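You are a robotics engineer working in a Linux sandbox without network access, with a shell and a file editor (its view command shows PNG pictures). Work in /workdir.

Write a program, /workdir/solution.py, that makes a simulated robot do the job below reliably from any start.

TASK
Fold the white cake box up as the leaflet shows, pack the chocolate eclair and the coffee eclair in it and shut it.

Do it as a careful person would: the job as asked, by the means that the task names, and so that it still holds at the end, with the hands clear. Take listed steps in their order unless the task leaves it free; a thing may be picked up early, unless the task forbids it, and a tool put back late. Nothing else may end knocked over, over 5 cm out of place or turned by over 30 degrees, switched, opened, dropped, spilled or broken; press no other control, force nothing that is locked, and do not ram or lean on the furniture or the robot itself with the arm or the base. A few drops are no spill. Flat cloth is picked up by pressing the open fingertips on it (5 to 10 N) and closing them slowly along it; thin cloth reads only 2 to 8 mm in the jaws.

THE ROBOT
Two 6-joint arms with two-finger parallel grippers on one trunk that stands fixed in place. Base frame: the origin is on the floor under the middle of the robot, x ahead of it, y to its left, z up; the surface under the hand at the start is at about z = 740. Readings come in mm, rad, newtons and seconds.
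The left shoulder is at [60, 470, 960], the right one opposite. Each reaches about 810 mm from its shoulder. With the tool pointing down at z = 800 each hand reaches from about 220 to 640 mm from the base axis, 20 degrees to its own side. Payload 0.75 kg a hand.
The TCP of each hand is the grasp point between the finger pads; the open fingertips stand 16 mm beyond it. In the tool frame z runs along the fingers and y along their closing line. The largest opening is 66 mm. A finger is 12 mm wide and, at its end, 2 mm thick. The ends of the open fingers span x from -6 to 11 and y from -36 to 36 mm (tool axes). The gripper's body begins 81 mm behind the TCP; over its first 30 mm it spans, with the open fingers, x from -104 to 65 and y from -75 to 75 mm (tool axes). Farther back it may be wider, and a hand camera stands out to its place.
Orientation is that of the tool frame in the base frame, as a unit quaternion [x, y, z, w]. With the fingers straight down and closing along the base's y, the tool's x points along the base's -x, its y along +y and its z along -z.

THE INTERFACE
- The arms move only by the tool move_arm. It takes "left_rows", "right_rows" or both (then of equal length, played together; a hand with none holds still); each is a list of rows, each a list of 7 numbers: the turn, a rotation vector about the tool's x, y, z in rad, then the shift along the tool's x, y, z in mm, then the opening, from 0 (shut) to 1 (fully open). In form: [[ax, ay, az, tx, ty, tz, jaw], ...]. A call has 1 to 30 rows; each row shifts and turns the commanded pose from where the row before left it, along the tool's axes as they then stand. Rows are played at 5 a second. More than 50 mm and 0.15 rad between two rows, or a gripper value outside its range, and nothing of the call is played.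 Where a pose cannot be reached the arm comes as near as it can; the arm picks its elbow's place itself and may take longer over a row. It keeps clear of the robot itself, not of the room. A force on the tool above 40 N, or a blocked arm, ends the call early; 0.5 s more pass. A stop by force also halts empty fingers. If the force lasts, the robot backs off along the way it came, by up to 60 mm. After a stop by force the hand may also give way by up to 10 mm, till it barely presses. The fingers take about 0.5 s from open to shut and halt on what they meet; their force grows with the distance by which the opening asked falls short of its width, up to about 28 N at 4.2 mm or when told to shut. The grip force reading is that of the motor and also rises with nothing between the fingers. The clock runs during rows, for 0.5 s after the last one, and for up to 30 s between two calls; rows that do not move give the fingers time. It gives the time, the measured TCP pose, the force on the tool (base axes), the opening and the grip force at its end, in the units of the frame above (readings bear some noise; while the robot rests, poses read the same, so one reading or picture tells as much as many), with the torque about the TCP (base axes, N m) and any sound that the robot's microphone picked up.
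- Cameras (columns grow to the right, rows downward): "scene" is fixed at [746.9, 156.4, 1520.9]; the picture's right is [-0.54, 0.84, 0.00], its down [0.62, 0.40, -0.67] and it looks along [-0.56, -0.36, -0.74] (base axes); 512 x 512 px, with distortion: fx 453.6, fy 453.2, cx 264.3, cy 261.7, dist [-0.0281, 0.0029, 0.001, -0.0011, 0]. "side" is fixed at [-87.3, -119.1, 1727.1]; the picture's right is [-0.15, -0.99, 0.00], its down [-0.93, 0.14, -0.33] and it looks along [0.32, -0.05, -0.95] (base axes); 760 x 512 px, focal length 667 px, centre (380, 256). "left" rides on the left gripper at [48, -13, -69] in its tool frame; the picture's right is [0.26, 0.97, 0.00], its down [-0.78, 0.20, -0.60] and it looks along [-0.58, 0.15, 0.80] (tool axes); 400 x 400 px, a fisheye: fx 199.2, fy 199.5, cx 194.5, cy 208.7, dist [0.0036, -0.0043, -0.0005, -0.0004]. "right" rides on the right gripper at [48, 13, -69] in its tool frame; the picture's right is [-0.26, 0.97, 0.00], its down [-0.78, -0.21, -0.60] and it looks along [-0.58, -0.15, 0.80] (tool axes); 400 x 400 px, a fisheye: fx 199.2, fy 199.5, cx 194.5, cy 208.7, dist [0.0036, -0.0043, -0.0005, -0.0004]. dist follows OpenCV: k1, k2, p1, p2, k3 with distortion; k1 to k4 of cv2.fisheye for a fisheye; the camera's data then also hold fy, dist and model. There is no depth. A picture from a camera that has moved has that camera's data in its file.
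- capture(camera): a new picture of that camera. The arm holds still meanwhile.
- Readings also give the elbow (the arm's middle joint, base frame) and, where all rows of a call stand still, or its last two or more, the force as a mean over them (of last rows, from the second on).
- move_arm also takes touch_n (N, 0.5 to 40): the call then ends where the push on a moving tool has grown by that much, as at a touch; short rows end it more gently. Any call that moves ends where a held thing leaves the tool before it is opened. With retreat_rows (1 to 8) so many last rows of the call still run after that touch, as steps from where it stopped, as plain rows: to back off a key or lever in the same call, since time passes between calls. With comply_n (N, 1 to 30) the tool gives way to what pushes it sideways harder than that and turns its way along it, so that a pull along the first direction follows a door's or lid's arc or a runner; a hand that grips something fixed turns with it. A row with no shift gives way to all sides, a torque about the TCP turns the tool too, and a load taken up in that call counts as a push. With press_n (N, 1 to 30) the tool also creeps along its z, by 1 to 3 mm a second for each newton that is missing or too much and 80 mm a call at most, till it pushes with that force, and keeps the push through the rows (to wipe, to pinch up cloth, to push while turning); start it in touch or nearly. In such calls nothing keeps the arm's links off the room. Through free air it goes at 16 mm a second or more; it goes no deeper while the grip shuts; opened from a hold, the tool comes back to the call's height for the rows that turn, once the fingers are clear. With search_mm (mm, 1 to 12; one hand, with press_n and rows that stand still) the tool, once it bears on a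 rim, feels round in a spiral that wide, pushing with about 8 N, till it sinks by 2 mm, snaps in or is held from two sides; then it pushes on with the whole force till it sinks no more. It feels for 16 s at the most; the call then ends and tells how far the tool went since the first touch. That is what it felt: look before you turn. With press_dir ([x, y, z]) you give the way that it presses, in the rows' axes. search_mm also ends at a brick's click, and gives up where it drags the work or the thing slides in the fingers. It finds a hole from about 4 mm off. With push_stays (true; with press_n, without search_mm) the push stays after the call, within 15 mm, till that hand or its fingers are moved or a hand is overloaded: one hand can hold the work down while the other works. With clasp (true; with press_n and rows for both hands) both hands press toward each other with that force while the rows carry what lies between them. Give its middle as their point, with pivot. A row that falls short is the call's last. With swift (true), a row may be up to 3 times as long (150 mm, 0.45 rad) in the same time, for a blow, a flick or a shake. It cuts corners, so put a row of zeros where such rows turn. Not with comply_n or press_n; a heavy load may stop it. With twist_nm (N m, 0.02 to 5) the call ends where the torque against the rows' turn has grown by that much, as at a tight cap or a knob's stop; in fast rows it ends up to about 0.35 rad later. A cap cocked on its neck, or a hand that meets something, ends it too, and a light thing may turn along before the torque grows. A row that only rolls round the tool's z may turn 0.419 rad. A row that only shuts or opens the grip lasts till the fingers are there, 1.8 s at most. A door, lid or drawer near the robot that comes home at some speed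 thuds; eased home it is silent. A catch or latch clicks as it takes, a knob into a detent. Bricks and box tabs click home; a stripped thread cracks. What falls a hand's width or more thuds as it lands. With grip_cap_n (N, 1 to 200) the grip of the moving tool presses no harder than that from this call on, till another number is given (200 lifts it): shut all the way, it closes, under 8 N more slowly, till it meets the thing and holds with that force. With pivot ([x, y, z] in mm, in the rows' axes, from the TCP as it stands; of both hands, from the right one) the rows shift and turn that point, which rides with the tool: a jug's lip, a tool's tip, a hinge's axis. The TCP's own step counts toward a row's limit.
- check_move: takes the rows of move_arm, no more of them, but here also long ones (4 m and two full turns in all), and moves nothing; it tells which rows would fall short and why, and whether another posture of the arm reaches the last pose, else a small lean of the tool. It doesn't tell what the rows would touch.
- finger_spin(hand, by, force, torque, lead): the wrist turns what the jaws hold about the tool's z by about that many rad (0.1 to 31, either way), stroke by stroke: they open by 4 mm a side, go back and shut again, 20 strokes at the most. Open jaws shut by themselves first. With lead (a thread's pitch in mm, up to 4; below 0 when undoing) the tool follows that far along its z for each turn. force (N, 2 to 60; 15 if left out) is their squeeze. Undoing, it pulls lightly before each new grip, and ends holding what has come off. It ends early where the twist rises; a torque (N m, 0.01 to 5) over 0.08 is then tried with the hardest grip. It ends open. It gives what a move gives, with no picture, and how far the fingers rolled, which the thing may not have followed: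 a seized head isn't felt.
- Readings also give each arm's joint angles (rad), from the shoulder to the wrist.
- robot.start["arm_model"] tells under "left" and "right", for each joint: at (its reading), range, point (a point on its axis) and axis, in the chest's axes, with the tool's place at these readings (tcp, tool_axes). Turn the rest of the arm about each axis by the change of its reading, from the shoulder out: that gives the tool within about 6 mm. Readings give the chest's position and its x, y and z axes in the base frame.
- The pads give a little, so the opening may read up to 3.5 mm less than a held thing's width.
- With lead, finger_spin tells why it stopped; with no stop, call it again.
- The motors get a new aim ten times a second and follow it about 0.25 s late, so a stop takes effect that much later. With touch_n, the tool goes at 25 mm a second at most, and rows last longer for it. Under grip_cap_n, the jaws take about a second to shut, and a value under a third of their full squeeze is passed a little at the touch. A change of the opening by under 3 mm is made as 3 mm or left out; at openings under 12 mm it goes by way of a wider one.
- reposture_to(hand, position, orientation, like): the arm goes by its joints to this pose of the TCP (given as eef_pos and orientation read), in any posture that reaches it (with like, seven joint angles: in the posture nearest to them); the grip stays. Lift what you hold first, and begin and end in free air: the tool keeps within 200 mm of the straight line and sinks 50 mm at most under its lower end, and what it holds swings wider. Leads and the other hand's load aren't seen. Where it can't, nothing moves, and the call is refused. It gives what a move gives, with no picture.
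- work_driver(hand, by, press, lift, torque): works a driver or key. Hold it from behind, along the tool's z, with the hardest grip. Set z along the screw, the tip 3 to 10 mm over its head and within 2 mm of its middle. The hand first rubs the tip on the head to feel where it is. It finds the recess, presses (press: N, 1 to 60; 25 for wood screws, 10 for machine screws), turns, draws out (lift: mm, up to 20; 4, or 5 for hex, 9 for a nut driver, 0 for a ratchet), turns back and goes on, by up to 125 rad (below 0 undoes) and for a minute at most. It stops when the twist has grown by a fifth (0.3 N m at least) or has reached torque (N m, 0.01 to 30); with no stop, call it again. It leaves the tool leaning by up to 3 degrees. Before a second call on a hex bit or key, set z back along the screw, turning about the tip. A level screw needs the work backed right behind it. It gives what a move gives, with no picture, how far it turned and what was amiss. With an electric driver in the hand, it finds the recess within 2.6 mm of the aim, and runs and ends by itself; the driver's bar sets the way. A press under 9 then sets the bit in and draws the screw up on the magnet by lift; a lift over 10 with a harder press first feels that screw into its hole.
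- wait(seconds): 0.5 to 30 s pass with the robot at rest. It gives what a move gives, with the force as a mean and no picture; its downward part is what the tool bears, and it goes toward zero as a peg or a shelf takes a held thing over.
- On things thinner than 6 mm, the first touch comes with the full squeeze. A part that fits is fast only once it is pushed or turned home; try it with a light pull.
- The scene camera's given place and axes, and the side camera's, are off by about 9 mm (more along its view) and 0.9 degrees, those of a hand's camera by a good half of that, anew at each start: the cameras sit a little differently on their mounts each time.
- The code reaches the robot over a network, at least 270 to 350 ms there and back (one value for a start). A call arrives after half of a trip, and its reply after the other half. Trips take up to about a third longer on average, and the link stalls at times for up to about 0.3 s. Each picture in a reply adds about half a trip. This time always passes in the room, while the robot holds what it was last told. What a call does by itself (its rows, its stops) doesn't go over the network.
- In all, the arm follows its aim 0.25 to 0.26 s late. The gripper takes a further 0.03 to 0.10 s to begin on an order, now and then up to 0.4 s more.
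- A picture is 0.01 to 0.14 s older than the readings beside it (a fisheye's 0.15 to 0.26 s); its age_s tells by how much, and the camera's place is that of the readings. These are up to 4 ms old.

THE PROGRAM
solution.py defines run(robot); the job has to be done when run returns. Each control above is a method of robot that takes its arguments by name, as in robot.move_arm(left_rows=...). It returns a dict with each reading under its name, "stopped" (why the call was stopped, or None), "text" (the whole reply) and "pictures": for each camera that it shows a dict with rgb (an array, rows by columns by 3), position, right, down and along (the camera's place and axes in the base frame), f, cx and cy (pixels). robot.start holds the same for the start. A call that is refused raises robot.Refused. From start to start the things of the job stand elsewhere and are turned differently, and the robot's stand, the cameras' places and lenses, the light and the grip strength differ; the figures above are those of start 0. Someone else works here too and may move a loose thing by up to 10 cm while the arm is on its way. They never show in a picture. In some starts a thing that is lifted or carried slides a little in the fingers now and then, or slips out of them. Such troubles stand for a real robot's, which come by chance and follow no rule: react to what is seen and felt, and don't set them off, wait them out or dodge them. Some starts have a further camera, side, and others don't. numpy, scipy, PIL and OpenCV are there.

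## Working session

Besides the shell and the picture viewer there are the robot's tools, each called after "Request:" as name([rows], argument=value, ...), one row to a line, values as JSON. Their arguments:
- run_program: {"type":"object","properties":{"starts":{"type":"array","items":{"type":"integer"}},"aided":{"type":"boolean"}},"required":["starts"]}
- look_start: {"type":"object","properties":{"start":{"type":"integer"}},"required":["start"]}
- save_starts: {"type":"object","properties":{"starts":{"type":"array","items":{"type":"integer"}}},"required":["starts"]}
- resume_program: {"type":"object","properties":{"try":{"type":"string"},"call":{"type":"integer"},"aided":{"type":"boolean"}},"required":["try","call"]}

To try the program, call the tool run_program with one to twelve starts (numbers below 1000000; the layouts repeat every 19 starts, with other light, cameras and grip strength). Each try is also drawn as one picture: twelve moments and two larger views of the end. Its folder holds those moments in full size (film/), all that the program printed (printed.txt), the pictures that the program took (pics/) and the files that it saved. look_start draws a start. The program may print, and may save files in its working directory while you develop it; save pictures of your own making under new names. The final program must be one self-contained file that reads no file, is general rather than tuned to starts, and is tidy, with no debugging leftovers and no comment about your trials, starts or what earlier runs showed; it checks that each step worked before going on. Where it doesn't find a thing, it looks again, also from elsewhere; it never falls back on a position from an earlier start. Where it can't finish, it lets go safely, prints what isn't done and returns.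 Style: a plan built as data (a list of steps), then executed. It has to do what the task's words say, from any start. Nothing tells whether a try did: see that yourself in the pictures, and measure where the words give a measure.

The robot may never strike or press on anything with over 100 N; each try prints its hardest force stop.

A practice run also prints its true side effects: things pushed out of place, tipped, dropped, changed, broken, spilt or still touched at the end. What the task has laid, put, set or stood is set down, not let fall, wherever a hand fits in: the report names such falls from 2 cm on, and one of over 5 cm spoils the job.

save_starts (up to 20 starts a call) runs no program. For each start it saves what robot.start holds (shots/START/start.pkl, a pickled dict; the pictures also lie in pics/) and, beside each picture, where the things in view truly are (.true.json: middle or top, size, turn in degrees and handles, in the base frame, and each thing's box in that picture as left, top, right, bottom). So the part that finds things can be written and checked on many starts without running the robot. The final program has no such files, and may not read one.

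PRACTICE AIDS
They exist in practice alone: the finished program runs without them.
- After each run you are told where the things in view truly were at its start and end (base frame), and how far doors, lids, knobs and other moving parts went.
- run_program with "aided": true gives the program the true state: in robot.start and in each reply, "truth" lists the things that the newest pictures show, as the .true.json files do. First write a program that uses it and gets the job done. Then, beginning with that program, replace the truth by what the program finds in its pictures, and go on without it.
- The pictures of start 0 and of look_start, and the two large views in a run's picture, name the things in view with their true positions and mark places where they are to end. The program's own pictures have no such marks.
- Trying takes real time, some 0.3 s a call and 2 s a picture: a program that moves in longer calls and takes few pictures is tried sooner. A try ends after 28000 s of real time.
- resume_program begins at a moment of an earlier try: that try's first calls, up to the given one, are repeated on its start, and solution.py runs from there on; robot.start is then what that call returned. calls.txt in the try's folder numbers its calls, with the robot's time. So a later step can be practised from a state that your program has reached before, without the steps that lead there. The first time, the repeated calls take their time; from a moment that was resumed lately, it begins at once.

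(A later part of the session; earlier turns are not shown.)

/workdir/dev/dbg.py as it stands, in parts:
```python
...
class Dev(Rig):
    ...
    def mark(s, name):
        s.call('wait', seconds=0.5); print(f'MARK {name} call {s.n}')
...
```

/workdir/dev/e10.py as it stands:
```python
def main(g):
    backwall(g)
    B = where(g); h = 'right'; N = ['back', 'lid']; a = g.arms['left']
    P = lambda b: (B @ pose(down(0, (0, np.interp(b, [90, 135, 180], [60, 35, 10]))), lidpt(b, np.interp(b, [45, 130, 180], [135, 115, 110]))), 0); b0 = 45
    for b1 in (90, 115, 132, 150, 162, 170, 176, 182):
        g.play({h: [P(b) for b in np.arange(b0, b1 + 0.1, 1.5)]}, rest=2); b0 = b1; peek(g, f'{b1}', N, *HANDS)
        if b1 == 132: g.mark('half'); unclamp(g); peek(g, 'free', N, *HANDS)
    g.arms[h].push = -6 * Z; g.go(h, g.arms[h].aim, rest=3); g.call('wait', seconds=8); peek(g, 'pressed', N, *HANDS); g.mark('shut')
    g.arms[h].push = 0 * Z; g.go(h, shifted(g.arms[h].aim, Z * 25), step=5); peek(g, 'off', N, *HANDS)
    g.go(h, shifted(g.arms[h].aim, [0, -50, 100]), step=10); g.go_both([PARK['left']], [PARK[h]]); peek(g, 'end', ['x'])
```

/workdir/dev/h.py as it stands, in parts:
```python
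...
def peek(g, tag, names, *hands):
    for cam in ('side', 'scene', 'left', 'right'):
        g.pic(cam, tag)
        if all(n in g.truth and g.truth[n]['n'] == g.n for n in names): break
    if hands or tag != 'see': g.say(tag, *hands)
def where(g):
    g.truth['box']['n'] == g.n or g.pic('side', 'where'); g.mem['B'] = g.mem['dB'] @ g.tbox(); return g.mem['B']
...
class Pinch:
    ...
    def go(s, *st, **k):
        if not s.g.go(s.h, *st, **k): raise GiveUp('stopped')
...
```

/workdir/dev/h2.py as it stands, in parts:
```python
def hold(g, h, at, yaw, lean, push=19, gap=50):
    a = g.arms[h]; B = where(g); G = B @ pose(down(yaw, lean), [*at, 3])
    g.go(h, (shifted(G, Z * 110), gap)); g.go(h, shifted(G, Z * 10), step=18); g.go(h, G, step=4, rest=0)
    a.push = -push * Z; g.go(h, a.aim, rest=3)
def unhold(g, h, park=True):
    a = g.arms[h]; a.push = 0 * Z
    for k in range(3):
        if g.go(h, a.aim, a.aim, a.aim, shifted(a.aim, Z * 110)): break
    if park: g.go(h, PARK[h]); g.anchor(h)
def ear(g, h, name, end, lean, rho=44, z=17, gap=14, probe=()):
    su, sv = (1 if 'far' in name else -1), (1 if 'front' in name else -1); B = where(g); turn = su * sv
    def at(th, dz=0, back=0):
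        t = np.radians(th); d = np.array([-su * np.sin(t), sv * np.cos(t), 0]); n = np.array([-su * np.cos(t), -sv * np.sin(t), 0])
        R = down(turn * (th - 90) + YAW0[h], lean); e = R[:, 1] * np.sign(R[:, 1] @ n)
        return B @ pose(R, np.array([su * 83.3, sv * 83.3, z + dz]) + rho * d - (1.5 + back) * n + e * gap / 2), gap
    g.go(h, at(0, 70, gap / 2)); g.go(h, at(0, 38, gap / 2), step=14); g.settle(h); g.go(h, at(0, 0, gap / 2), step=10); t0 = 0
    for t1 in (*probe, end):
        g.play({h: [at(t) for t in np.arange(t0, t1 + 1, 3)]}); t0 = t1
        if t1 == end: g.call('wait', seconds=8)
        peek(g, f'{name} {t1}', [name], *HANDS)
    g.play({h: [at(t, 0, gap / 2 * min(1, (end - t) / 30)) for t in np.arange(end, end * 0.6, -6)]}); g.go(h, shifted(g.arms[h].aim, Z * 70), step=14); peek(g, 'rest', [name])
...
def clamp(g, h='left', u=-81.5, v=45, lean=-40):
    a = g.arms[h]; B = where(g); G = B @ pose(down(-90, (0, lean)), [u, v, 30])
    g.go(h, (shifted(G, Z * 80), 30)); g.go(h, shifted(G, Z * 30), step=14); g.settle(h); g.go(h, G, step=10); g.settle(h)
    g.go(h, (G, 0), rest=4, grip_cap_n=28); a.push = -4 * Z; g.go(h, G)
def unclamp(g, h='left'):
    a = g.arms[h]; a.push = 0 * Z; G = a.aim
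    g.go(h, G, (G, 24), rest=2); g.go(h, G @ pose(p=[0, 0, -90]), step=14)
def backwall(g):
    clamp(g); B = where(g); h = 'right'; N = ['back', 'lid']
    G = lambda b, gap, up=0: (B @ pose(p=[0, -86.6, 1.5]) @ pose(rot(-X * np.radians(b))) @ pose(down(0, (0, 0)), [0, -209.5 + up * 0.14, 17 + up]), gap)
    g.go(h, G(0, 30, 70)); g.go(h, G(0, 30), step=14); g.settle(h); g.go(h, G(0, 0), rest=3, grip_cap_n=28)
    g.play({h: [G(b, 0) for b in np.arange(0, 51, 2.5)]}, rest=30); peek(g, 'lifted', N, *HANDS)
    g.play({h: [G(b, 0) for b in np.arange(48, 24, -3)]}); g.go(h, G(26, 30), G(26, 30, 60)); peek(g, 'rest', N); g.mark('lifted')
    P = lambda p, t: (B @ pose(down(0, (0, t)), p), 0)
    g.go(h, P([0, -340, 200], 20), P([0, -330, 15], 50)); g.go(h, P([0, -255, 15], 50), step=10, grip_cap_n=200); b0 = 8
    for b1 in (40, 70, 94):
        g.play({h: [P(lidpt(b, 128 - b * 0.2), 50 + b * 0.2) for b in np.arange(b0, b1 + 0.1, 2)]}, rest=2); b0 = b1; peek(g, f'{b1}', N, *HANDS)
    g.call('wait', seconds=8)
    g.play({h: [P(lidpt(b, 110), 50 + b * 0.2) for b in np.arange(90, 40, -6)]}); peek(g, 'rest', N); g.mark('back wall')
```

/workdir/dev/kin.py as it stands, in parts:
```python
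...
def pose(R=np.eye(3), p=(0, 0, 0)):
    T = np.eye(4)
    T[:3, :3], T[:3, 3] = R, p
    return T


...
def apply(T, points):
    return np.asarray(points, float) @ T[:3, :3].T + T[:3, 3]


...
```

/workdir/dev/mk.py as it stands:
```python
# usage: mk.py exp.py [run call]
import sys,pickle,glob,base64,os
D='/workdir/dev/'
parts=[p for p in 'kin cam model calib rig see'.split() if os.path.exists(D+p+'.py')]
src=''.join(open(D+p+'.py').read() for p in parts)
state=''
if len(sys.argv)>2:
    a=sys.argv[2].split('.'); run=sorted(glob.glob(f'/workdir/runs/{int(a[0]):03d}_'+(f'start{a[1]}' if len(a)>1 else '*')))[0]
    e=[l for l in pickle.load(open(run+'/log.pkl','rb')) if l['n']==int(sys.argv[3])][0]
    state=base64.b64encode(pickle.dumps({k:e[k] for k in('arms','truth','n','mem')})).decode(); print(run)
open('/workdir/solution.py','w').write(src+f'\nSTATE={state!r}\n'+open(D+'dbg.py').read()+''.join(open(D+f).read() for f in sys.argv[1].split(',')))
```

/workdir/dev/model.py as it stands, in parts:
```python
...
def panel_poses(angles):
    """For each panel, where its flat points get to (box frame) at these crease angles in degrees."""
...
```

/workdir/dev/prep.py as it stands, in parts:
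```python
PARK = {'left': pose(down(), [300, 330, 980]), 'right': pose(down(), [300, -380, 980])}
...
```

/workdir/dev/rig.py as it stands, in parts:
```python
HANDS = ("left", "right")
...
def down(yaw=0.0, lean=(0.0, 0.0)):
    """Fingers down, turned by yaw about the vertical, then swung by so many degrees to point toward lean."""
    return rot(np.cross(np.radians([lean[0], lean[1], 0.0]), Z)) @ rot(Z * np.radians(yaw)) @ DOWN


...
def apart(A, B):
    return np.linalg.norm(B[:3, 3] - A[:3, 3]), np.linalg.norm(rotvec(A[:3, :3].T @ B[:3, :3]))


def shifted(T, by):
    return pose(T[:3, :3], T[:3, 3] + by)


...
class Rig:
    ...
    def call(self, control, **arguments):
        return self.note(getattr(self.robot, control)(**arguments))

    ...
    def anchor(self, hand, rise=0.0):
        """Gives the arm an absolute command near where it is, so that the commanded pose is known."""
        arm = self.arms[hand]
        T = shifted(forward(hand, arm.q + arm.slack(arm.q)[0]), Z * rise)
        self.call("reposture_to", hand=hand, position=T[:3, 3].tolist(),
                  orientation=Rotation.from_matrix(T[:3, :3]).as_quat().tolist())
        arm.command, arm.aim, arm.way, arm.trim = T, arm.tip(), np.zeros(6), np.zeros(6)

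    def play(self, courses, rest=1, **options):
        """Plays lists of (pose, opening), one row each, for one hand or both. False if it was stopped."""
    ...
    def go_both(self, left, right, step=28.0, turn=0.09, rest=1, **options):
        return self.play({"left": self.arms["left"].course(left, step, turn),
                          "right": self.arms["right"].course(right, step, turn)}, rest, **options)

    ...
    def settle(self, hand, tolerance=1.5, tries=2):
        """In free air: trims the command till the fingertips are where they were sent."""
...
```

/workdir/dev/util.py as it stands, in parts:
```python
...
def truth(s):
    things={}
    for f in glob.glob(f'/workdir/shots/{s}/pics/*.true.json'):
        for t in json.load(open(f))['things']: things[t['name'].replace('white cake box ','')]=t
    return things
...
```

View /workdir/v/m.png

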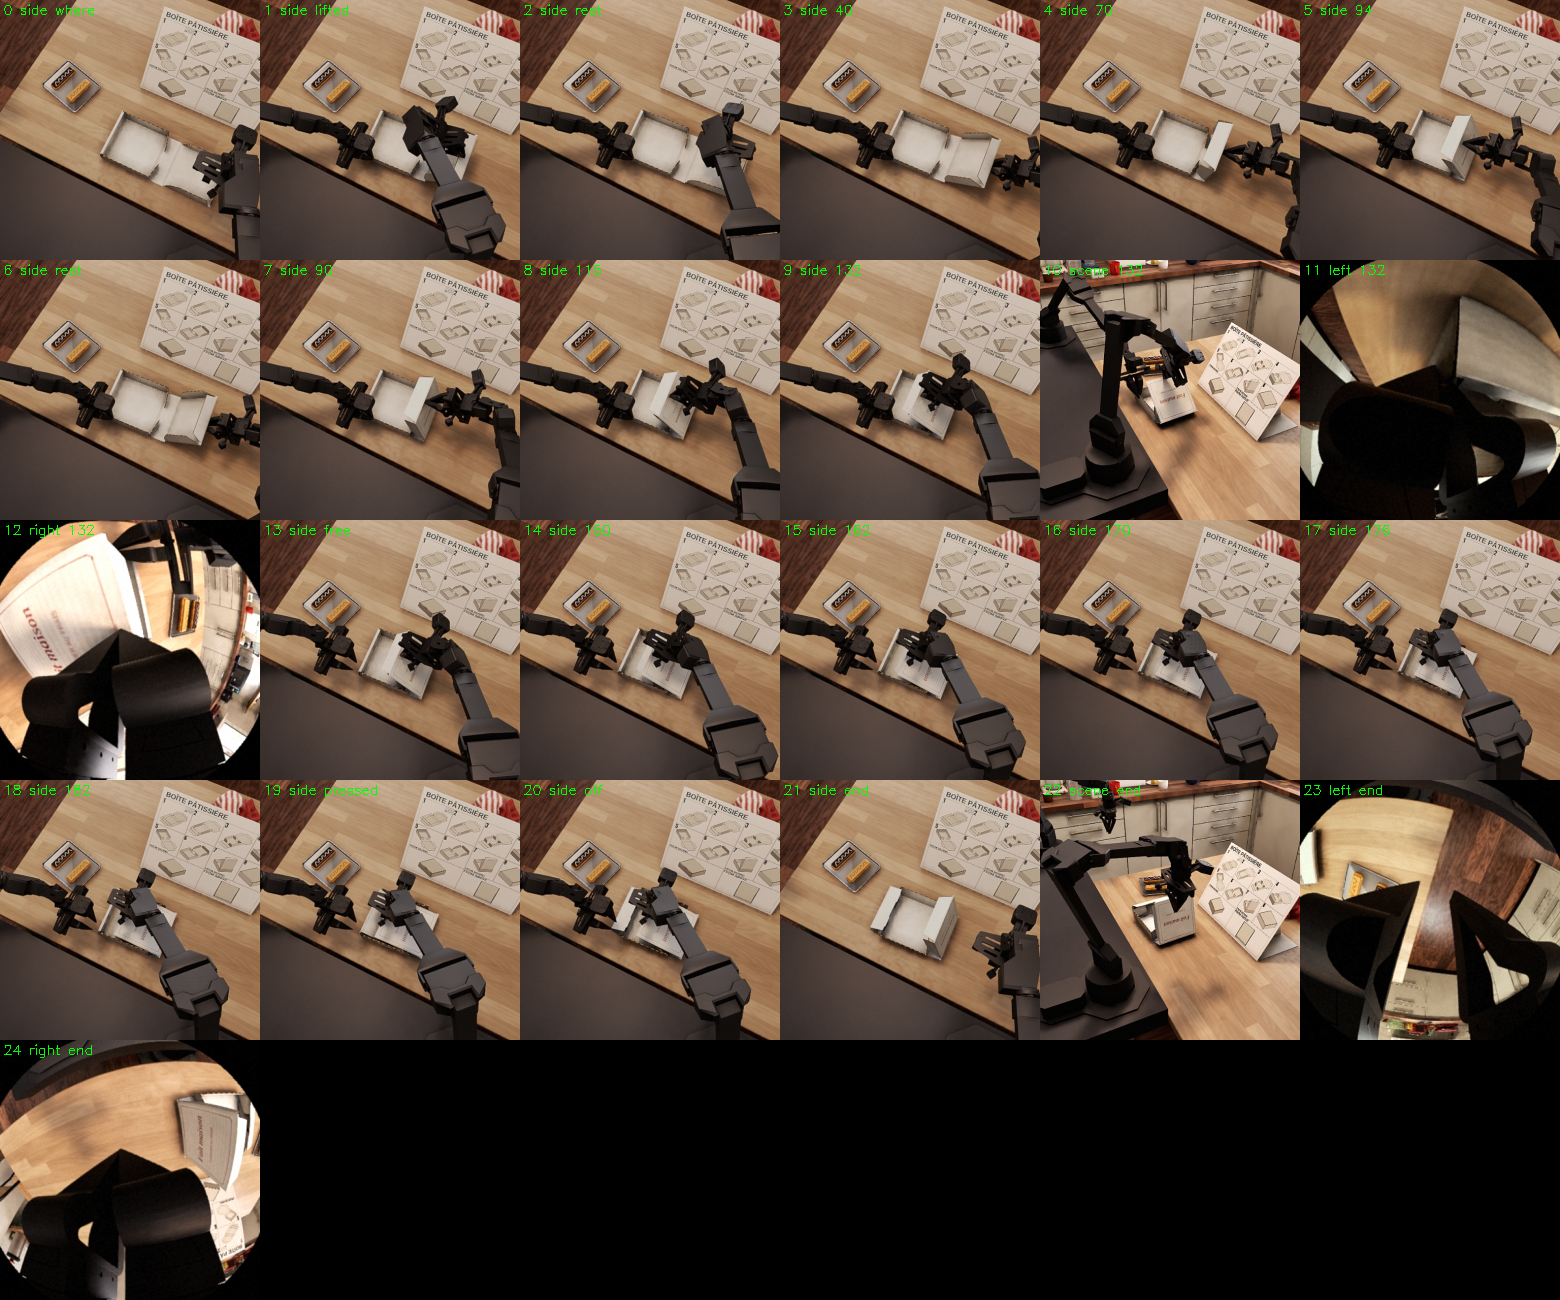

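```bash
cd /workdir
python3 - <<'E'
s=open('dev/h2.py').read()
s=s[:s.index('def backwall')].replace("down(-90, (0, lean)), [u, v, 30]","down(90, (0, lean)), [u, v, 30]")+'''def lidframe(b, lam):
    return panel_poses({'back': b, 'lid': lam})['lid']
def lidpath(B, keys, yaw=0, gap=0, step=3.5):
    out = []
    P = lambda b, lam, l, t, o: B @ pose(down(yaw, (0, t)), apply(lidframe(b, lam), [0, -135.5 - l, -o]))
    for k0, k1 in zip(keys, keys[1:]):
        k0, k1 = np.array(k0, float), np.array(k1, float); d, a = apart(P(*k0), P(*k1)); n = int(max(d / step, a / 0.05, 1))
        out += [(P(*(k0 + (k1 - k0) * t)), gap) for t in np.arange(1, n + 1) / n]
    return out
def backwall(g):
    clamp(g); B = where(g); h = 'right'; N = ['back', 'lid']
    G = lambda t, gap, up=0: (B @ lidframe(0.38 * t, 0.62 * t) @ pose(down(0, (0, -12)), [0, -295.5 + up * 0.2, 19 + up]), gap)
    g.go(h, G(0, 30, 70)); g.go(h, G(0, 30), step=14); g.settle(h); g.go(h, G(0, 0), rest=3, grip_cap_n=20)
    g.play({h: [G(b, 0) for b in np.arange(0, 49, 2.5)]}, rest=30); peek(g, 'lifted', N + ['flap'], *HANDS)
    g.play({h: [G(b, 0) for b in np.arange(45, 20, -3)]}); g.go(h, G(20, 30), G(20, 30, 60)); peek(g, 'rest', N + ['flap']); g.mark('lifted')
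    P = lambda p, t: (B @ pose(down(0, (0, t)), p), 0)
    g.go(h, P([0, -340, 200], 20), P([0, -330, 15], 50)); g.go(h, P([0, -262, 15], 50), step=10, grip_cap_n=200)
    K = [(3, 7, 128, 50, 2), (17, 33, 115, 68, 2), (24, 28, 55, 70, 2), (55, 28, 35, 65, 2), (80, 28, 22, 58, 2), (92, 30, 22, 55, 0)]
    for k in range(len(K) - 1):
        g.play({h: lidpath(B, K[k:k + 2])}, rest=2); peek(g, f'{K[k + 1]}', N, *HANDS)
    g.call('wait', seconds=8); g.mark('up')
    g.play({h: lidpath(B, [K[-1], (45, 25, 22, 60, 6)], step=6)}); g.go(h, shifted(g.arms[h].aim, [0, -60, 10])); peek(g, 'rest', N); unclamp(g); g.mark('back wall')
def shut(g):
    B = where(g); h = 'right'; N = ['back', 'lid']; lam = g.truth['lid']['now']
    G = B @ pose(down(90, (0, -35)), [0, 92, 42])
    g.go('left', (shifted(G, [0, 25, 40]), 60)); g.go('left', shifted(G, [0, 10, 0]), step=12); g.settle('left'); g.go('left', G, step=3)
    K = [(45, lam, 18, 55, 15), (50, lam, 18, 55, 2), (75, lam + 8, 18, 50, 2), (92, lam + 12, 18, 45, 1), (92, 55, 35, 40, 1), (92, 70, 50, 35, 1), (92, 80, 70, 30, 1), (92, 87, 95, 25, 1), (92, 91, 120, 20, 0)]
    g.go(h, lidpath(B, [K[0], K[0]])[0])
    for k in range(len(K) - 1):
        g.play({h: lidpath(B, K[k:k + 2], step=2.5)}, rest=2); peek(g, f'{K[k + 1]}', N, *HANDS)
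    g.mark('down'); g.call('wait', seconds=8)
    g.go(h, shifted(g.arms[h].aim, Z * 25), step=5); peek(g, 'off', N, *HANDS)
    g.go(h, shifted(g.arms[h].aim, [0, -50, 100]), step=10); g.go('left', shifted(G, [0, 25, 40])); g.go_both([PARK['left']], [PARK[h]]); peek(g, 'end', ['x'])
'''
open('dev/h2.py','w').write(s)
open('dev/e10.py','w').write('''def main(g):
    backwall(g); shut(g)
''')
E
python3 dev/mk.py prep.py,h.py,h2.py,e10.py 44 681
```

```text
/workdir/runs/044_start2
```

Request:
resume_program(try="044_start2", call=681, aided=true)

```text
start 2: the program ran to its end; ended at 1646 s after 74 calls; force stops 0; side effects: none; picture: runs/047_start2/film.png
truly, at the start (base frame, mm): white cake box middle [349.0, -236.0, 741.0], turned -177.0 degrees; chocolate eclair middle [478.0, 201.0, 756.0], turned -105.0 degrees; white cake box inside top [349.0, -238.0, 743.0], turned -177.0 degrees; coffee eclair middle [458.0, 127.0, 756.0], turned -105.0 degrees; white cake box left side middle [455.0, -230.0, 741.0], turned to 0.0 degrees (shut 90.0, open 0.0); white cake box left back ear middle [461.0, -341.0, 741.0], turned to 0.0 degrees (shut 90.0, open 0.0); white cake box back wall middle [355.0, -347.0, 741.0], turned to -0.0 degrees (shut 90.0, open 0.0); white cake box left front ear middle [448.0, -118.0, 741.0], turned to -0.0 degrees (shut 90.0, open 0.0); cake box leaflet middle [674.0, -267.0, 873.0], turned -89.0 degrees; white cake box front wall middle [343.0, -125.0, 741.0], turned to -0.0 degrees (shut 90.0, open 0.0); small baking tray middle [468.0, 164.0, 745.0], turned -105.0 degrees; white cake box right side middle [243.0, -242.0, 741.0], turned to 0.0 degrees (shut 90.0, open 0.0); white cake box left lid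 wing middle [457.0, -451.0, 741.0], turned to 0.0 degrees (shut 90.0, open 0.0); white cake box wall top middle [341.0, -97.0, 741.0], turned to -0.0 degrees (shut 90.0, open 0.0); white cake box right back ear middle [249.0, -352.0, 741.0], turned to 0.0 degrees (shut 90.0, open 0.0); white cake box lid middle [361.0, -453.0, 741.0], turned to 0.0 degrees (shut 90.0, open 0.0)
truly, at the end (base frame, mm): white cake box middle [374.0, -106.0, 741.0], turned -172.0 degrees; chocolate eclair middle [478.0, 201.0, 756.0], turned -105.0 degrees; white cake box inside top [375.0, -107.0, 743.0], turned -172.0 degrees; coffee eclair middle [458.0, 127.0, 756.0], turned -105.0 degrees; white cake box right lid wing middle [310.0, -177.0, 846.0], turned to 99.0 degrees (shut 90.0, open 0.0); white cake box lid middle [386.0, -185.0, 852.0], turned to 67.2 degrees (shut 90.0, open 0.0); white cake box lid flap middle [378.0, -132.0, 912.0], turned to 99.7 degrees (shut 90.0, open 0.0); white cake box right back ear middle [331.0, -189.0, 767.0], turned to 103.6 degrees (shut 90.0, open 0.0); white cake box back wall middle [389.0, -207.0, 761.0], turned to 50.4 degrees (shut 90.0, open 0.0); white cake box left lid wing middle [456.0, -156.0, 846.0], turned to 100.0 degrees (shut 90.0, open 0.0); small baking tray middle [468.0, 164.0, 745.0], turned -105.0 degrees; white cake box left back ear middle [440.0, -174.0, 767.0], turned to 103.7 degrees (shut 90.0, open 0.0); white cake box right side middle [293.0, -117.0, 766.0], turned to 88.5 degrees (shut 90.0, open 0.0); white cake box left side middle [456.0, -94.0, 766.0], turned to 88.5 degrees (shut 90.0, open 0.0); white cake box wall top middle [363.0, -23.0, 791.0], turned to 78.6 degrees (shut 90.0, open 0.0); cake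 box leaflet middle [674.0, -267.0, 873.0], turned -89.0 degrees
truly, parts that move: white cake box left side turns from 90 (shut) to 0 (open) degrees: 0 at the start, 0 to 89.2 on the way, 88.5 at the end; white cake box left back ear turns from 90 (shut) to 0 (open) degrees: 0 at the start, 0 to 172 on the way, 103.7 at the end; white cake box back wall turns from 90 (shut) to 0 (open) degrees: -0 at the start, -3.1 to 85.3 on the way, 50.4 at the end; white cake box left front ear turns from 90 (shut) to 0 (open) degrees: -0 at the start, -0 to -0 on the way, -0 at the end; white cake box front wall turns from 90 (shut) to 0 (open) degrees: -0 at the start, -0 to 90.5 on the way, 89.6 at the end; white cake box right side turns from 90 (shut) to 0 (open) degrees: 0 at the start, 0 to 91.6 on the way, 88.5 at the end; white cake box left lid wing turns from 90 (shut) to 0 (open) degrees: 0 at the start, 0 to 133.1 on the way, 100 at the end; white cake box wall top turns from 90 (shut) to 0 (open) degrees: -0 at the start, -0 to 81.9 on the way, 78.6 at the end
-2,5 w2.9 g32 F -1,3,16 r 1,-125,75 e 1,-3,-1 w0.0 g9 F 11,-4,-9 | lid=92 | 376,-125,742 9
[712] (80, 28, 22, 58, 2): l -84,40,35 e 2,-2,5 w2.9 g32 F -1,4,16 r 12,-106,74 e 12,-15,3 w0.0 g10 F 8,-5,-2 | back=30 far back ear=134 far wing=105 lid=90 near back ear=132 near wing=107 | 376,-125,742 9
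[714] (92, 30, 22, 55, 0): l -85,40,35 e 1,-2,5 w2.6 g32 F -0,1,15 r 5,-82,70 e 5,-8,-0 w0.0 g9 F 0,-5,-6 | back=38 far back ear=157 far wing=111 lid=104 near back ear=157 near side=91 near wing=112 | 375,-126,742 9
MARK up call 716
[719] rest: | back=18 far back ear=94 far wing=100 lid=59 near back ear=94 near wing=99 | 375,-126,742 9
MARK back wall call 722
[730] (50, 52.1, 18, 55, 2): l 1,92,42 e 1,0,0 w59.7 g0 F -5,7,3 r 2,-121,56 e 2,-4,-1 w0.0 g9 F 4,-3,-6 | back=26 front=90 lid=85 | 371,-107,741 9
[732] (75, 60.1, 18, 50, 2): l 7,94,43 e 7,2,1 w59.7 g0 F -2,8,4 r 7,-99,66 e 7,-10,2 w0.0 g9 F -4,-6,-1 | back=41 far back ear=142 far wing=104 lid=84 near back ear=142 near wing=105 | 372,-103,741 9
[734] (92, 64.1, 18, 45, 1): l 4,93,43 e 4,1,1 w59.7 g0 F -2,5,4 r 3,-76,59 e 3,-6,-1 w0.0 g9 F -1,-4,-4 | back=56 far back ear=167 far wing=107 lid=101 near back ear=169 near wing=108 | 370,-105,741 9
[736] (92, 55, 35, 40, 1): l 3,92,43 e 3,0,1 w59.7 g0 F -1,5,2 r 0,-61,69 e 0,-4,-2 w0.0 g9 F -1,-2,-7 | back=53 far back ear=166 far wing=106 inner=98 lid=100 near back ear=167 near wing=107 top=81 | 370,-107,741 9
[738] (92, 70, 50, 35, 1): l 3,92,42 e 3,0,0 w59.7 g0 F -2,3,3 r 1,-42,68 e 1,-4,-1 w0.0 g9 F -9,-7,5 | back=59 far back ear=170 far wing=105 lid=102 near back ear=172 near wing=106 | 370,-107,741 9
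[740] (92, 80, 70, 30, 1): l 3,92,42 e 3,0,0 w59.7 g0 F -2,4,3 r 3,-22,63 e 3,-7,-0 w0.0 g9 F -10,-9,6 | back=66 far back ear=172 far wing=107 lid=104 near wing=107 | 371,-107,741 9
[742] (92, 87, 95, 25, 1): l 6,94,42 e 6,2,0 w59.7 g0 F -1,4,3 r 10,-2,57 e 10,-12,2 w0.0 g9 F -11,-14,9 | back=72 far side=88 far wing=120 near front ear=91 near side=88 near wing=120 | 374,-104,741 9
[744] (92, 91, 120, 20, 0): l 12,98,40 e 12,6,-2 w59.7 g0 F 1,7,3 r 19,15,53 e 19,-20,8 w0.0 g9 F -12,-18,17 | back=80 far wing=133 inner=99 lid=98 near wing=133 top=80 | 382,-98,741 9
MARK down call 745
[748] off: l 0,94,39 e 0,2,-3 w59.7 g0 F -2,4,2 r 1,34,70 e 1,-1,-1 w0.0 g9 F 3,1,-8 | back=85 far wing=106 inner=100 lid=87 near front ear=90 near wing=106 top=79 | 375,-105,741 8
[755] end: | back=50 far back ear=104 far wing=100 lid=67 near back ear=104 near wing=99 | 374,-106,741 8
```

```bash
cd /workdir; head -12 runs/047_start2/printed.txt | cut -c1-250
```

```text
[698] lifted: l -84,39,36 e 2,-4,6 w2.9 g33 F -1,1,14 r -2,-227,144 e -2,1,-3 w2.0 g19 F -8,-4,1 | back=14 far back ear=77 far front ear=90 far side=89 far wing=91 flap=101 front=89 inner=100 lid=34 near back ear=79 near front ear=90 near side=90 nea
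[701] rest: | back=-3 flap=100 lid=12 | 376,-125,743 10 t1
MARK lifted call 702
[706] (17, 33, 115, 68, 2): l -85,40,35 e 1,-2,5 w2.9 g32 F -1,4,15 r -0,-213,99 e -0,-3,-2 w0.0 g9 F 6,-3,-9 | back=11 inner=97 lid=40 top=82 | 376,-125,742 9
[708] (24, 28, 55, 70, 2): l -85,40,35 e 1,-2,5 w2.9 g32 F -1,3,15 r 1,-173,61 e 1,-5,-1 w0.0 g10 F -0,-3,4 | lid=47 | 376,-125,742 9
[710] (55, 28, 35, 65, 2): l -85,40,35 e 1,-2,5 w2.9 g32 F -1,3,16 r 1,-125,75 e 1,-3,-1 w0.0 g9 F 11,-4,-9 | lid=92 | 376,-125,742 9
[712] (80, 28, 22, 58, 2): l -84,40,35 e 2,-2,5 w2.9 g32 F -1,4,16 r 12,-106,74 e 12,-15,3 w0.0 g10 F 8,-5,-2 | back=30 far back ear=134 far wing=105 lid=90 near back ear=132 near wing=107 | 376,-125,742 9
[714] (92, 30, 22, 55, 0): l -85,40,35 e 1,-2,5 w2.6 g32 F -0,1,15 r 5,-82,70 e 5,-8,-0 w0.0 g9 F 0,-5,-6 | back=38 far back ear=157 far wing=111 lid=104 near back ear=157 near side=91 near wing=112 | 375,-126,742 9
MARK up call 716
[719] rest: | back=18 far back ear=94 far wing=100 lid=59 near back ear=94 near wing=99 | 375,-126,742 9
MARK back wall call 722
[730] (50, 52.1, 18, 55, 2): l 1,92,42 e 1,0,0 w59.7 g0 F -5,7,3 r 2,-121,56 e 2,-4,-1 w0.0 g9 F 4,-3,-6 | back=26 front=90 lid=85 | 371,-107,741 9
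```

```bash
cd /workdir; python3 - <<'E'
s=open('dev/h2.py').read()
s=s[:s.index('def backwall')]+'''def backwall(g):
    hold(g, 'left', (0, -10), 90, (5, -33)); B = where(g); h = 'right'; N = ['back', 'lid']
    G = lambda t, gap, up=0: (B @ lidframe(0.45 * t, 0.55 * t) @ pose(down(0, (0, -12)), [0, -297.5 + up * 0.2, 12 + up]), gap)
    g.go(h, G(0, 30, 70)); g.go(h, G(0, 30), step=14); g.settle(h); g.go(h, G(0, 0), rest=3, grip_cap_n=20)
    g.play({h: [G(b, 0) for b in np.arange(0, 49, 2.5)]}, rest=30); peek(g, 'lifted', N + ['flap'], *HANDS)
    g.play({h: [G(b, 0) for b in np.arange(45, 20, -3)]}); g.go(h, G(20, 30), G(20, 30, 60)); peek(g, 'rest', N + ['flap']); g.mark('lifted')
    P = lambda p, t: (B @ pose(down(0, (0, t)), p), 0)
    g.go(h, P([0, -340, 200], 20), P([0, -330, 12], 50)); g.go(h, P([0, -262, 12], 50), step=10, grip_cap_n=200)
    K = [(3, 7, 128, 50, 2), (17, 33, 115, 62, 2), (17, 52, 70, 62, 2), (14, 58, -2, 55, 3), (35, 40, -4, 55, 2), (60, 35, -6, 55, 2), (93, 30, -9, 55, 1)]
    for k in range(len(K) - 1):
        g.play({h: lidpath(B, K[k:k + 2])}, rest=2); peek(g, f'{K[k + 1]}', N, *HANDS)
    g.call('wait', seconds=8); g.mark('up')
    g.play({h: lidpath(B, [K[-1], (45, 25, -9, 55, 6)], step=6)}); g.go(h, shifted(g.arms[h].aim, [0, -90, 30])); peek(g, 'rest', N); unhold(g, 'left', False); g.mark('back wall')
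def shut(g):
    B = where(g); h = 'right'; N = ['back', 'lid']; lam = g.truth['lid']['now']
    G = B @ pose(down(90, (0, -35)), [0, 92, 40])
    g.go('left', (shifted(G, [0, 25, 60]), 60)); g.go('left', shifted(G, [0, 10, 0]), step=12); g.settle('left'); g.go('left', G, step=3)
    def F(b, lam, back=0):
        lo = apply(panel_poses({'back': b})['back'], [0, -86.6 - 32, -1]) - Y * back
        c = apply(lidframe(b, lam), [0, -135.5, -1]) - Y * back; d = lidframe(b, lam)[:3, :3] @ -Y
        l = -d @ (c - lo) + np.sqrt((d @ (c - lo)) ** 2 - (c - lo) @ (c - lo) + 64 ** 2); hi = c + l * d
        t = min(62, np.degrees(np.arctan2(hi[2] - lo[2], hi[1] - lo[1]))); R = down(0, (0, t))
        gap = 64 if t < 62 else 0
        return B @ pose(R, lo + R[:, 1] * gap / 2), gap
    P = lambda b, o=2, t=55, gap=0: (B @ pose(down(0, (0, t)), apply(panel_poses({'back': b})['back'], [0, -86.6 - 36, -o]) + down(0, (0, t))[:, 1] * gap / 2), gap)
    g.go(h, P(45, 12)); g.play({h: [P(b) for b in np.arange(45, 92, 3)]}, rest=2); peek(g, 'up', N, *HANDS)
    g.go(h, P(91, 1, 62, 0)); g.go(h, P(91, 1, 62, 30), P(91, 1, 62, 64), rest=2); peek(g, 'open', N, *HANDS); t0 = 62
    for t1 in (45, 35, 27, 20, 14, 8):
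        g.play({h: [P(91, 1, t, 64) for t in np.arange(t0, t1 - .1, -1.5)]}, rest=2); t0 = t1; peek(g, f'{t1}', N, *HANDS)
    g.mark('down'); g.call('wait', seconds=8)
    g.go(h, shifted(g.arms[h].aim, [0, -15, 25]), step=5); peek(g, 'off', N, *HANDS)
    g.go(h, shifted(g.arms[h].aim, [0, -50, 100]), step=10); g.go('left', shifted(G, [0, 25, 40])); g.go_both([PARK['left']], [PARK[h]]); peek(g, 'end', ['x'])
'''
open('dev/h2.py','w').write(s)
E
python3 dev/mk.py prep.py,h.py,h2.py,e10.py 44 681
```

```text
/workdir/runs/044_start2
```

Request:
resume_program(try="044_start2", call=681, aided=true)

```text
start 2: the program ran to its end; ended at 1640 s after 71 calls; force stops 0; side effects: none; picture: runs/048_start2/film.png
truly, at the start (base frame, mm): white cake box middle [349.0, -236.0, 741.0], turned -177.0 degrees; chocolate eclair middle [478.0, 201.0, 756.0], turned -105.0 degrees; white cake box inside top [349.0, -238.0, 743.0], turned -177.0 degrees; coffee eclair middle [458.0, 127.0, 756.0], turned -105.0 degrees; white cake box left side middle [455.0, -230.0, 741.0], turned to 0.0 degrees (shut 90.0, open 0.0); white cake box left back ear middle [461.0, -341.0, 741.0], turned to 0.0 degrees (shut 90.0, open 0.0); white cake box back wall middle [355.0, -347.0, 741.0], turned to -0.0 degrees (shut 90.0, open 0.0); white cake box left front ear middle [448.0, -118.0, 741.0], turned to -0.0 degrees (shut 90.0, open 0.0); cake box leaflet middle [674.0, -267.0, 873.0], turned -89.0 degrees; white cake box front wall middle [343.0, -125.0, 741.0], turned to -0.0 degrees (shut 90.0, open 0.0); small baking tray middle [468.0, 164.0, 745.0], turned -105.0 degrees; white cake box right side middle [243.0, -242.0, 741.0], turned to 0.0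 degrees (shut 90.0, open 0.0); white cake box left lid wing middle [457.0, -451.0, 741.0], turned to 0.0 degrees (shut 90.0, open 0.0); white cake box wall top middle [341.0, -97.0, 741.0], turned to -0.0 degrees (shut 90.0, open 0.0); white cake box right back ear middle [249.0, -352.0, 741.0], turned to 0.0 degrees (shut 90.0, open 0.0); white cake box lid middle [361.0, -453.0, 741.0], turned to 0.0 degrees (shut 90.0, open 0.0)
truly, at the end (base frame, mm): white cake box middle [375.0, -163.0, 741.0], turned -176.0 degrees; chocolate eclair middle [478.0, 201.0, 756.0], turned -105.0 degrees; white cake box inside top [375.0, -165.0, 743.0], turned -176.0 degrees; coffee eclair middle [458.0, 127.0, 756.0], turned -105.0 degrees; white cake box right lid wing middle [306.0, -239.0, 855.0], turned to 98.6 degrees (shut 90.0, open 0.0); white cake box lid flap middle [378.0, -209.0, 925.0], turned to 100.0 degrees (shut 90.0, open 0.0); white cake box lid middle [381.0, -253.0, 858.0], turned to 56.4 degrees (shut 90.0, open 0.0); white cake box left lid wing middle [456.0, -229.0, 855.0], turned to 91.0 degrees (shut 90.0, open 0.0); white cake box right back ear middle [324.0, -253.0, 769.0], turned to 82.8 degrees (shut 90.0, open 0.0); white cake box back wall middle [382.0, -265.0, 761.0], turned to 52.7 degrees (shut 90.0, open 0.0); white cake box left back ear middle [437.0, -246.0, 769.0], turned to 82.8 degrees (shut 90.0, open 0.0); white cake box right side middle [291.0, -169.0, 766.0], turned to 84.1 degrees (shut 90.0, open 0.0); small baking tray middle [468.0, 164.0, 745.0], turned -105.0 degrees; white cake box left side middle [459.0, -158.0, 766.0], turned to 84.2 degrees (shut 90.0, open 0.0); white cake box inner wall middle [369.0, -71.0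, 793.0], turned to 68.6 degrees (shut 90.0, open 0.0); white cake box right front ear middle [315.0, -80.0, 769.0], turned to 82.8 degrees (shut 90.0, open 0.0)
truly, parts that move: white cake box left side turns from 90 (shut) to 0 (open) degrees: 0 at the start, 0 to 89.2 on the way, 84.2 at the end; white cake box left back ear turns from 90 (shut) to 0 (open) degrees: 0 at the start, 0 to 90 on the way, 82.8 at the end; white cake box back wall turns from 90 (shut) to 0 (open) degrees: -0 at the start, -0.1 to 90.5 on the way, 52.7 at the end; white cake box left front ear turns from 90 (shut) to 0 (open) degrees: -0 at the start, -0 to -0 on the way, -0 at the end; white cake box front wall turns from 90 (shut) to 0 (open) degrees: -0 at the start, -0 to 89.8 on the way, 52.1 at the end; white cake box right side turns from 90 (shut) to 0 (open) degrees: 0 at the start, 0 to 89.2 on the way, 84.1 at the end; white cake box left lid wing turns from 90 (shut) to 0 (open) degrees: 0 at the start, 0 to 91 on the way, 91 at the end; white cake box wall top turns from 90 (shut) to 0 (open) degrees: -0 at the start, -0 to 79.4 on the way, 44.5 at the end
-0 w0.0 g24 F 2,-3,4 | far back ear=79 lid=48 near back ear=79 | 367,-143,741 1
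[707] (14, 58, -2, 55, 3): l -0,-12,4 e -0,-2,1 w50.8 g0 F -1,2,22 r -0,-139,10 e -0,-2,0 w0.0 g25 F -6,-3,8 | back=18 far back ear=78 lid=56 near back ear=78 | 367,-143,741 1
[709] (35, 40, -4, 55, 2): l -0,-12,4 e -0,-2,1 w51.0 g0 F -1,3,24 r -1,-136,16 e -1,-7,-8 w0.0 g25 F 8,-4,-21 | back=24 far back ear=79 far side=88 inner=103 lid=52 near back ear=79 near side=88 top=76 | 367,-143,741 1
[711] (60, 35, -6, 55, 2): l 0,-11,3 e 0,-1,0 w50.8 g0 F -1,5,23 r 1,-122,34 e 1,-6,-4 w0.0 g25 F 6,-2,-5 | back=51 far back ear=86 inner=107 lid=29 near back ear=86 top=71 | 368,-142,741 2
[713] (93, 30, -9, 55, 1): l 0,-11,3 e 0,-1,0 w50.8 g0 F -1,4,23 r 1,-95,43 e 1,-4,-1 w0.0 g24 F -2,-5,-4 | back=86 far back ear=89 near back ear=89 | 368,-142,741 2
MARK up call 715
[718] rest: | back=44 far back ear=85 inner=108 lid=28 near back ear=85 | 368,-142,741 2
MARK back wall call 720
[726] up: l 1,93,40 e 1,1,0 w60.9 g0 F -6,7,4 r 1,-94,36 e 1,-4,-1 w0.0 g25 F -2,-4,-8 | back=82 far back ear=89 near back ear=89 | 368,-139,743 4 t1
[729] open: l 2,95,38 e 2,3,-2 w60.9 g0 F -1,3,3 r 1,-76,65 e 1,-2,-1 w64.4 g0 F 8,-1,-9 | back=88 front=85 inner=72 lid=37 top=47 | 371,-140,741 3
[731] 45: l 2,95,37 e 2,3,-3 w60.9 g0 F -1,3,2 r 0,-69,61 e 0,-3,0 w64.4 g0 F -1,-3,-6 | back=90 far back ear=90 front=82 lid=53 near back ear=90 | 372,-141,741 4
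[733] 35: l 2,95,37 e 2,3,-3 w60.9 g0 F -2,3,1 r -0,-65,56 e -0,-3,-0 w64.4 g0 F -1,-3,-6 | lid=64 | 372,-141,741 4
[735] 27: l 2,95,37 e 2,3,-3 w60.9 g0 F -1,3,1 r -0,-62,53 e -0,-2,0 w64.4 g0 F -2,-3,-5 | lid=73 | 373,-141,741 4
[737] 20: l 2,95,37 e 2,3,-3 w60.9 g0 F -0,1,1 r 1,-60,52 e 1,-2,3 w64.4 g0 F -10,-8,7 | far side=89 flap=110 front=83 inner=80 lid=78 near side=89 top=53 | 375,-141,741 4
[739] 14: l -0,93,37 e -0,1,-3 w60.9 g0 F -0,1,1 r 1,-59,47 e 1,-2,2 w64.4 g0 F -9,-7,4 | flap=119 front=86 inner=92 lid=86 top=56 | 376,-139,741 4
[741] 8: l -0,93,37 e -0,1,-3 w60.9 g0 F -1,3,2 r 1,-59,45 e 1,-2,3 w64.1 g0 F -9,-10,8 | flap=122 front=87 inner=93 lid=90 top=57 | 376,-139,741 4
MARK down call 742
[745] off: l 0,94,36 e 0,2,-4 w60.9 g0 F -1,2,1 r -0,-71,68 e 0,0,1 w64.4 g0 F 10,8,-6 | back=86 far back ear=89 far side=88 flap=100 front=66 inner=71 lid=77 near back ear=89 near side=88 top=46 | 376,-155,741 4
[752] end: | back=53 far back ear=83 far side=84 front=52 inner=69 lid=56 near back ear=83 near front ear=83 near side=84 top=44 | 375,-163,741 4
```

```bash
cd /workdir; head -14 runs/048_start2/printed.txt | cut -c1-250
```

```text
[695] lifted: l -1,-12,4 e -1,-2,1 w50.8 g0 F -2,4,24 r -2,-231,145 e -2,3,-1 w2.0 g20 F -6,-4,-0 | back=20 far back ear=78 far front ear=90 far side=88 far wing=91 flap=100 front=90 inner=100 lid=29 near back ear=78 near front ear=90 near side=88 ne
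[698] rest: | back=4 lid=10 near back ear=79 | 367,-143,741 1
MARK lifted call 699
[703] (17, 33, 115, 62, 2): l -1,-12,4 e -1,-2,1 w50.8 g0 F -0,2,22 r 0,-211,101 e 0,-1,-1 w0.0 g25 F 8,-2,-10 | back=20 far side=89 lid=31 near back ear=78 near side=89 | 367,-143,741 1
[705] (17, 52, 70, 62, 2): l -0,-12,4 e -0,-2,1 w50.8 g0 F -1,2,22 r 2,-165,80 e 2,-3,-0 w0.0 g24 F 2,-3,4 | far back ear=79 lid=48 near back ear=79 | 367,-143,741 1
[707] (14, 58, -2, 55, 3): l -0,-12,4 e -0,-2,1 w50.8 g0 F -1,2,22 r -0,-139,10 e -0,-2,0 w0.0 g25 F -6,-3,8 | back=18 far back ear=78 lid=56 near back ear=78 | 367,-143,741 1
[709] (35, 40, -4, 55, 2): l -0,-12,4 e -0,-2,1 w51.0 g0 F -1,3,24 r -1,-136,16 e -1,-7,-8 w0.0 g25 F 8,-4,-21 | back=24 far back ear=79 far side=88 inner=103 lid=52 near back ear=79 near side=88 top=76 | 367,-143,741 1
[711] (60, 35, -6, 55, 2): l 0,-11,3 e 0,-1,0 w50.8 g0 F -1,5,23 r 1,-122,34 e 1,-6,-4 w0.0 g25 F 6,-2,-5 | back=51 far back ear=86 inner=107 lid=29 near back ear=86 top=71 | 368,-142,741 2
[713] (93, 30, -9, 55, 1): l 0,-11,3 e 0,-1,0 w50.8 g0 F -1,4,23 r 1,-95,43 e 1,-4,-1 w0.0 g24 F -2,-5,-4 | back=86 far back ear=89 near back ear=89 | 368,-142,741 2
MARK up call 715
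[718] rest: | back=44 far back ear=85 inner=108 lid=28 near back ear=85 | 368,-142,741 2
MARK back wall call 720
[726] up: l 1,93,40 e 1,1,0 w60.9 g0 F -6,7,4 r 1,-94,36 e 1,-4,-1 w0.0 g25 F -2,-4,-8 | back=82 far back ear=89 near back ear=89 | 368,-139,743 4 t1
[729] open: l 2,95,38 e 2,3,-2 w60.9 g0 F -1,3,3 r 1,-76,65 e 1,-2,-1 w64.4 g0 F 8,-1,-9 | back=88 front=85 inner=72 lid=37 top=47 | 371,-140,741 3
```

```bash
cd /workdir
python3 - <<'E'
s=open('dev/h2.py').read()
s=s.replace("gap=14, probe=()):","gap=14, probe=(), t0=0):").replace("g.go(h, at(0, 70, gap / 2)); g.go(h, at(0, 38, gap / 2), step=14); g.settle(h); g.go(h, at(0, 0, gap / 2), step=10); t0 = 0","g.go(h, at(t0, 70, gap / 2)); g.go(h, at(t0, 38, gap / 2), step=14); g.settle(h); g.go(h, at(t0, 0, gap / 2), step=10)")
open('dev/h2.py','w').write(s)
open('dev/e11.py','w').write('''def main(g):
    hold(g, 'left', (0, 45), 90, (5, -22))
    for n in ('far back ear', 'near back ear'): ear(g, 'right', n, 152, (0, 10), t0=78)
    unhold(g, 'left'); g.mark('ears')
    h = 'right'; a = g.arms[h]
    for u in (0, 45, -45):
        B = where(g); G = B @ pose(down(90, (0, 8)), [u, 79, 53])
        g.go(h, (shifted(G, Z * 40), 0)); g.go(h, shifted(G, Z * 8), step=10); g.settle(h); g.go(h, G, step=3)
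        for f in (10, 18, 25, 31):
            a.push = -f * Z; g.go(h, G, rest=12); peek(g, f'u{u} f{f}', ['top', 'inner'], h)
        a.push = 0 * Z; g.go(h, G, G, G, G, shifted(G, Z * 40)); peek(g, 'off', ['top', 'inner'])
    g.go(h, PARK[h]); g.anchor(h); g.mark('pressed')
''')
E
python3 dev/mk.py prep.py,h.py,h2.py,e11.py 44 681
```

```text
/workdir/runs/044_start2
```

Request:
resume_program(try="044_start2", call=681, aided=true)

```text
start 2: the program crashed; ended at 1523 s after 13 calls; force stops 2, the hardest at 40 N; side effects: cake box left back ear is still touched; picture: runs/049_start2/film.png
truly, at the start (base frame, mm): white cake box middle [349.0, -236.0, 741.0], turned -177.0 degrees; chocolate eclair middle [478.0, 201.0, 756.0], turned -105.0 degrees; white cake box inside top [349.0, -238.0, 743.0], turned -177.0 degrees; coffee eclair middle [458.0, 127.0, 756.0], turned -105.0 degrees; white cake box left side middle [455.0, -230.0, 741.0], turned to 0.0 degrees (shut 90.0, open 0.0); white cake box left back ear middle [461.0, -341.0, 741.0], turned to 0.0 degrees (shut 90.0, open 0.0); white cake box back wall middle [355.0, -347.0, 741.0], turned to -0.0 degrees (shut 90.0, open 0.0); white cake box left front ear middle [448.0, -118.0, 741.0], turned to -0.0 degrees (shut 90.0, open 0.0); cake box leaflet middle [674.0, -267.0, 873.0], turned -89.0 degrees; white cake box front wall middle [343.0, -125.0, 741.0], turned to -0.0 degrees (shut 90.0, open 0.0); small baking tray middle [468.0, 164.0, 745.0], turned -105.0 degrees; white cake box right side middle [243.0, -242.0, 741.0], turned to 0.0 degrees (shut 90.0, open 0.0); white cake box left lid wing middle [457.0, -451.0, 741.0], turned to 0.0 degrees (shut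 90.0, open 0.0); white cake box wall top middle [341.0, -97.0, 741.0], turned to -0.0 degrees (shut 90.0, open 0.0); white cake box right back ear middle [249.0, -352.0, 741.0], turned to 0.0 degrees (shut 90.0, open 0.0); white cake box lid middle [361.0, -453.0, 741.0], turned to 0.0 degrees (shut 90.0, open 0.0)
truly, at the end (base frame, mm): white cake box middle [378.0, -124.0, 741.0], turned -176.0 degrees; chocolate eclair middle [478.0, 201.0, 756.0], turned -105.0 degrees; white cake box inside top [378.0, -125.0, 743.0], turned -176.0 degrees; coffee eclair middle [458.0, 127.0, 756.0], turned -105.0 degrees; white cake box left back ear middle [442.0, -186.0, 766.0], turned to 127.4 degrees (shut 90.0, open 0.0); white cake box inner wall middle [373.0, -44.0, 767.0], turned to 98.8 degrees (shut 90.0, open 0.0); white cake box front wall middle [373.0, -37.0, 766.0], turned to 89.5 degrees (shut 90.0, open 0.0); white cake box wall top middle [373.0, -40.0, 791.0], turned to 80.2 degrees (shut 90.0, open 0.0); white cake box right side middle [296.0, -129.0, 766.0], turned to 88.7 degrees (shut 90.0, open 0.0); white cake box left side middle [460.0, -119.0, 766.0], turned to 88.7 degrees (shut 90.0, open 0.0); white cake box left front ear middle [426.0, -37.0, 767.0], turned to 89.6 degrees (shut 90.0, open 0.0); white cake box back wall middle [385.0, -235.0, 741.0], turned to -0.0 degrees (shut 90.0, open 0.0); white cake box right back ear middle [328.0, -216.0, 767.0], turned to 77.0 degrees (shut 90.0, open 0.0); white cake box left lid wing middle [468.0, -339.0, 761.0], turned to 91.0 degrees (shut 90.0, open 0.0); white cake box lid middle [391.0, -340.0, 741.0], turned to 0.0 degrees (shut 90.0, open 0.0); white cake box right lid wing middle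 [318.0, -348.0, 760.0], turned to 99.0 degrees (shut 90.0, open 0.0)
truly, parts that move: white cake box left side turns from 90 (shut) to 0 (open) degrees: 0 at the start, 0 to 91.6 on the way, 88.7 at the end; white cake box left back ear turns from 90 (shut) to 0 (open) degrees: 0 at the start, 0 to 127.7 on the way, 127.4 at the end; white cake box back wall turns from 90 (shut) to 0 (open) degrees: -0 at the start, -1.6 to 0.1 on the way, -0 at the end; white cake box left front ear turns from 90 (shut) to 0 (open) degrees: -0 at the start, -0 to 89.6 on the way, 89.6 at the end; white cake box front wall turns from 90 (shut) to 0 (open) degrees: -0 at the start, -0 to 89.5 on the way, 89.5 at the end; white cake box right side turns from 90 (shut) to 0 (open) degrees: 0 at the start, 0 to 88.7 on the way, 88.7 at the end; white cake box left lid wing turns from 90 (shut) to 0 (open) degrees: 0 at the start, 0 to 91 on the way, 91 at the end; white cake box wall top turns from 90 (shut) to 0 (open) degrees: -0 at the start, -0 to 80.3 on the way, 80.2 at the end
stopped: stopped in row 5 (right hand): the force on the tool passed its limit at 40 N (the reading
stopped: stopped in row 24 (right hand): the force on the tool passed its limit at 40 N (the readin
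[693] far back ear 152: l -3,35,8 e 0,-0,1 w51.0 g0 F -1,2,0 r 68,-37,37 e 0,1,1 w13.0 g0 F 4,3,-5 | far back ear=127 far front ear=90 far side=89 far wing=91 flap=100 front=90 inner=99 near back ear=77 near front ear=90 near side=89 near wing=99 top=80 | 378,-124,741 4
Traceback (most recent call last):
  File "solution.py", line 577, in run
    main(Dev(robot))
    ~~~~^^^^^^^^^^^^
  File "solution.py", line 787, in main
    for n in ('far back ear', 'near back ear'): ear(g, 'right', n, 152, (0, 10), t0=78)
                                                ~~~^^^^^^^^^^^^^^^^^^^^^^^^^^^^^^^^^^^^
  File "solution.py", line 726, in ear
    g.play({h: [at(t, 0, gap / 2 * min(1, (end - t) / 30)) for t in np.arange(end, end * 0.6, -6)]}); g.go(h, shifted(g.arms[h].aim, Z * 70), step=14); peek(g, 'rest', [name])
    ~~~~~~^^^^^^^^^^^^^^^^^^^^^^^^^^^^^^^^^^^^^^^^^^^^^^^^^^^^^^^^^^^^^^^^^^^^^^^^^^^^^^^^^^^^^^^^^^
  File "solution.py", line 496, in play
    reply = self.call("move_arm", **rows, **options)
  File "solution.py", line 545, in call
    r = super().call(control, **kw)
  File "solution.py", line 477, in call
    return self.note(getattr(self.robot, control)(**arguments))
                     ~~~~~~~~~~~~~~~~~~~~~~~~~~~~^^^^^^^^^^^^^
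Refused: row 1 steps farther than a row can; nothing moved
```

```bash
cd /workdir; head -8 runs/049_start2/printed.txt | cut -c1-330
```

```text
stopped: stopped in row 5 (right hand): the force on the tool passed its limit at 40 N (the reading
stopped: stopped in row 24 (right hand): the force on the tool passed its limit at 40 N (the readin
[693] far back ear 152: l -3,35,8 e 0,-0,1 w51.0 g0 F -1,2,0 r 68,-37,37 e 0,1,1 w13.0 g0 F 4,3,-5 | far back ear=127 far front ear=90 far side=89 far wing=91 flap=100 front=90 inner=99 near back ear=77 near front ear=90 near side=89 near wing=99 top=80 | 378,-124,741 4
Traceback (most recent call last):
```

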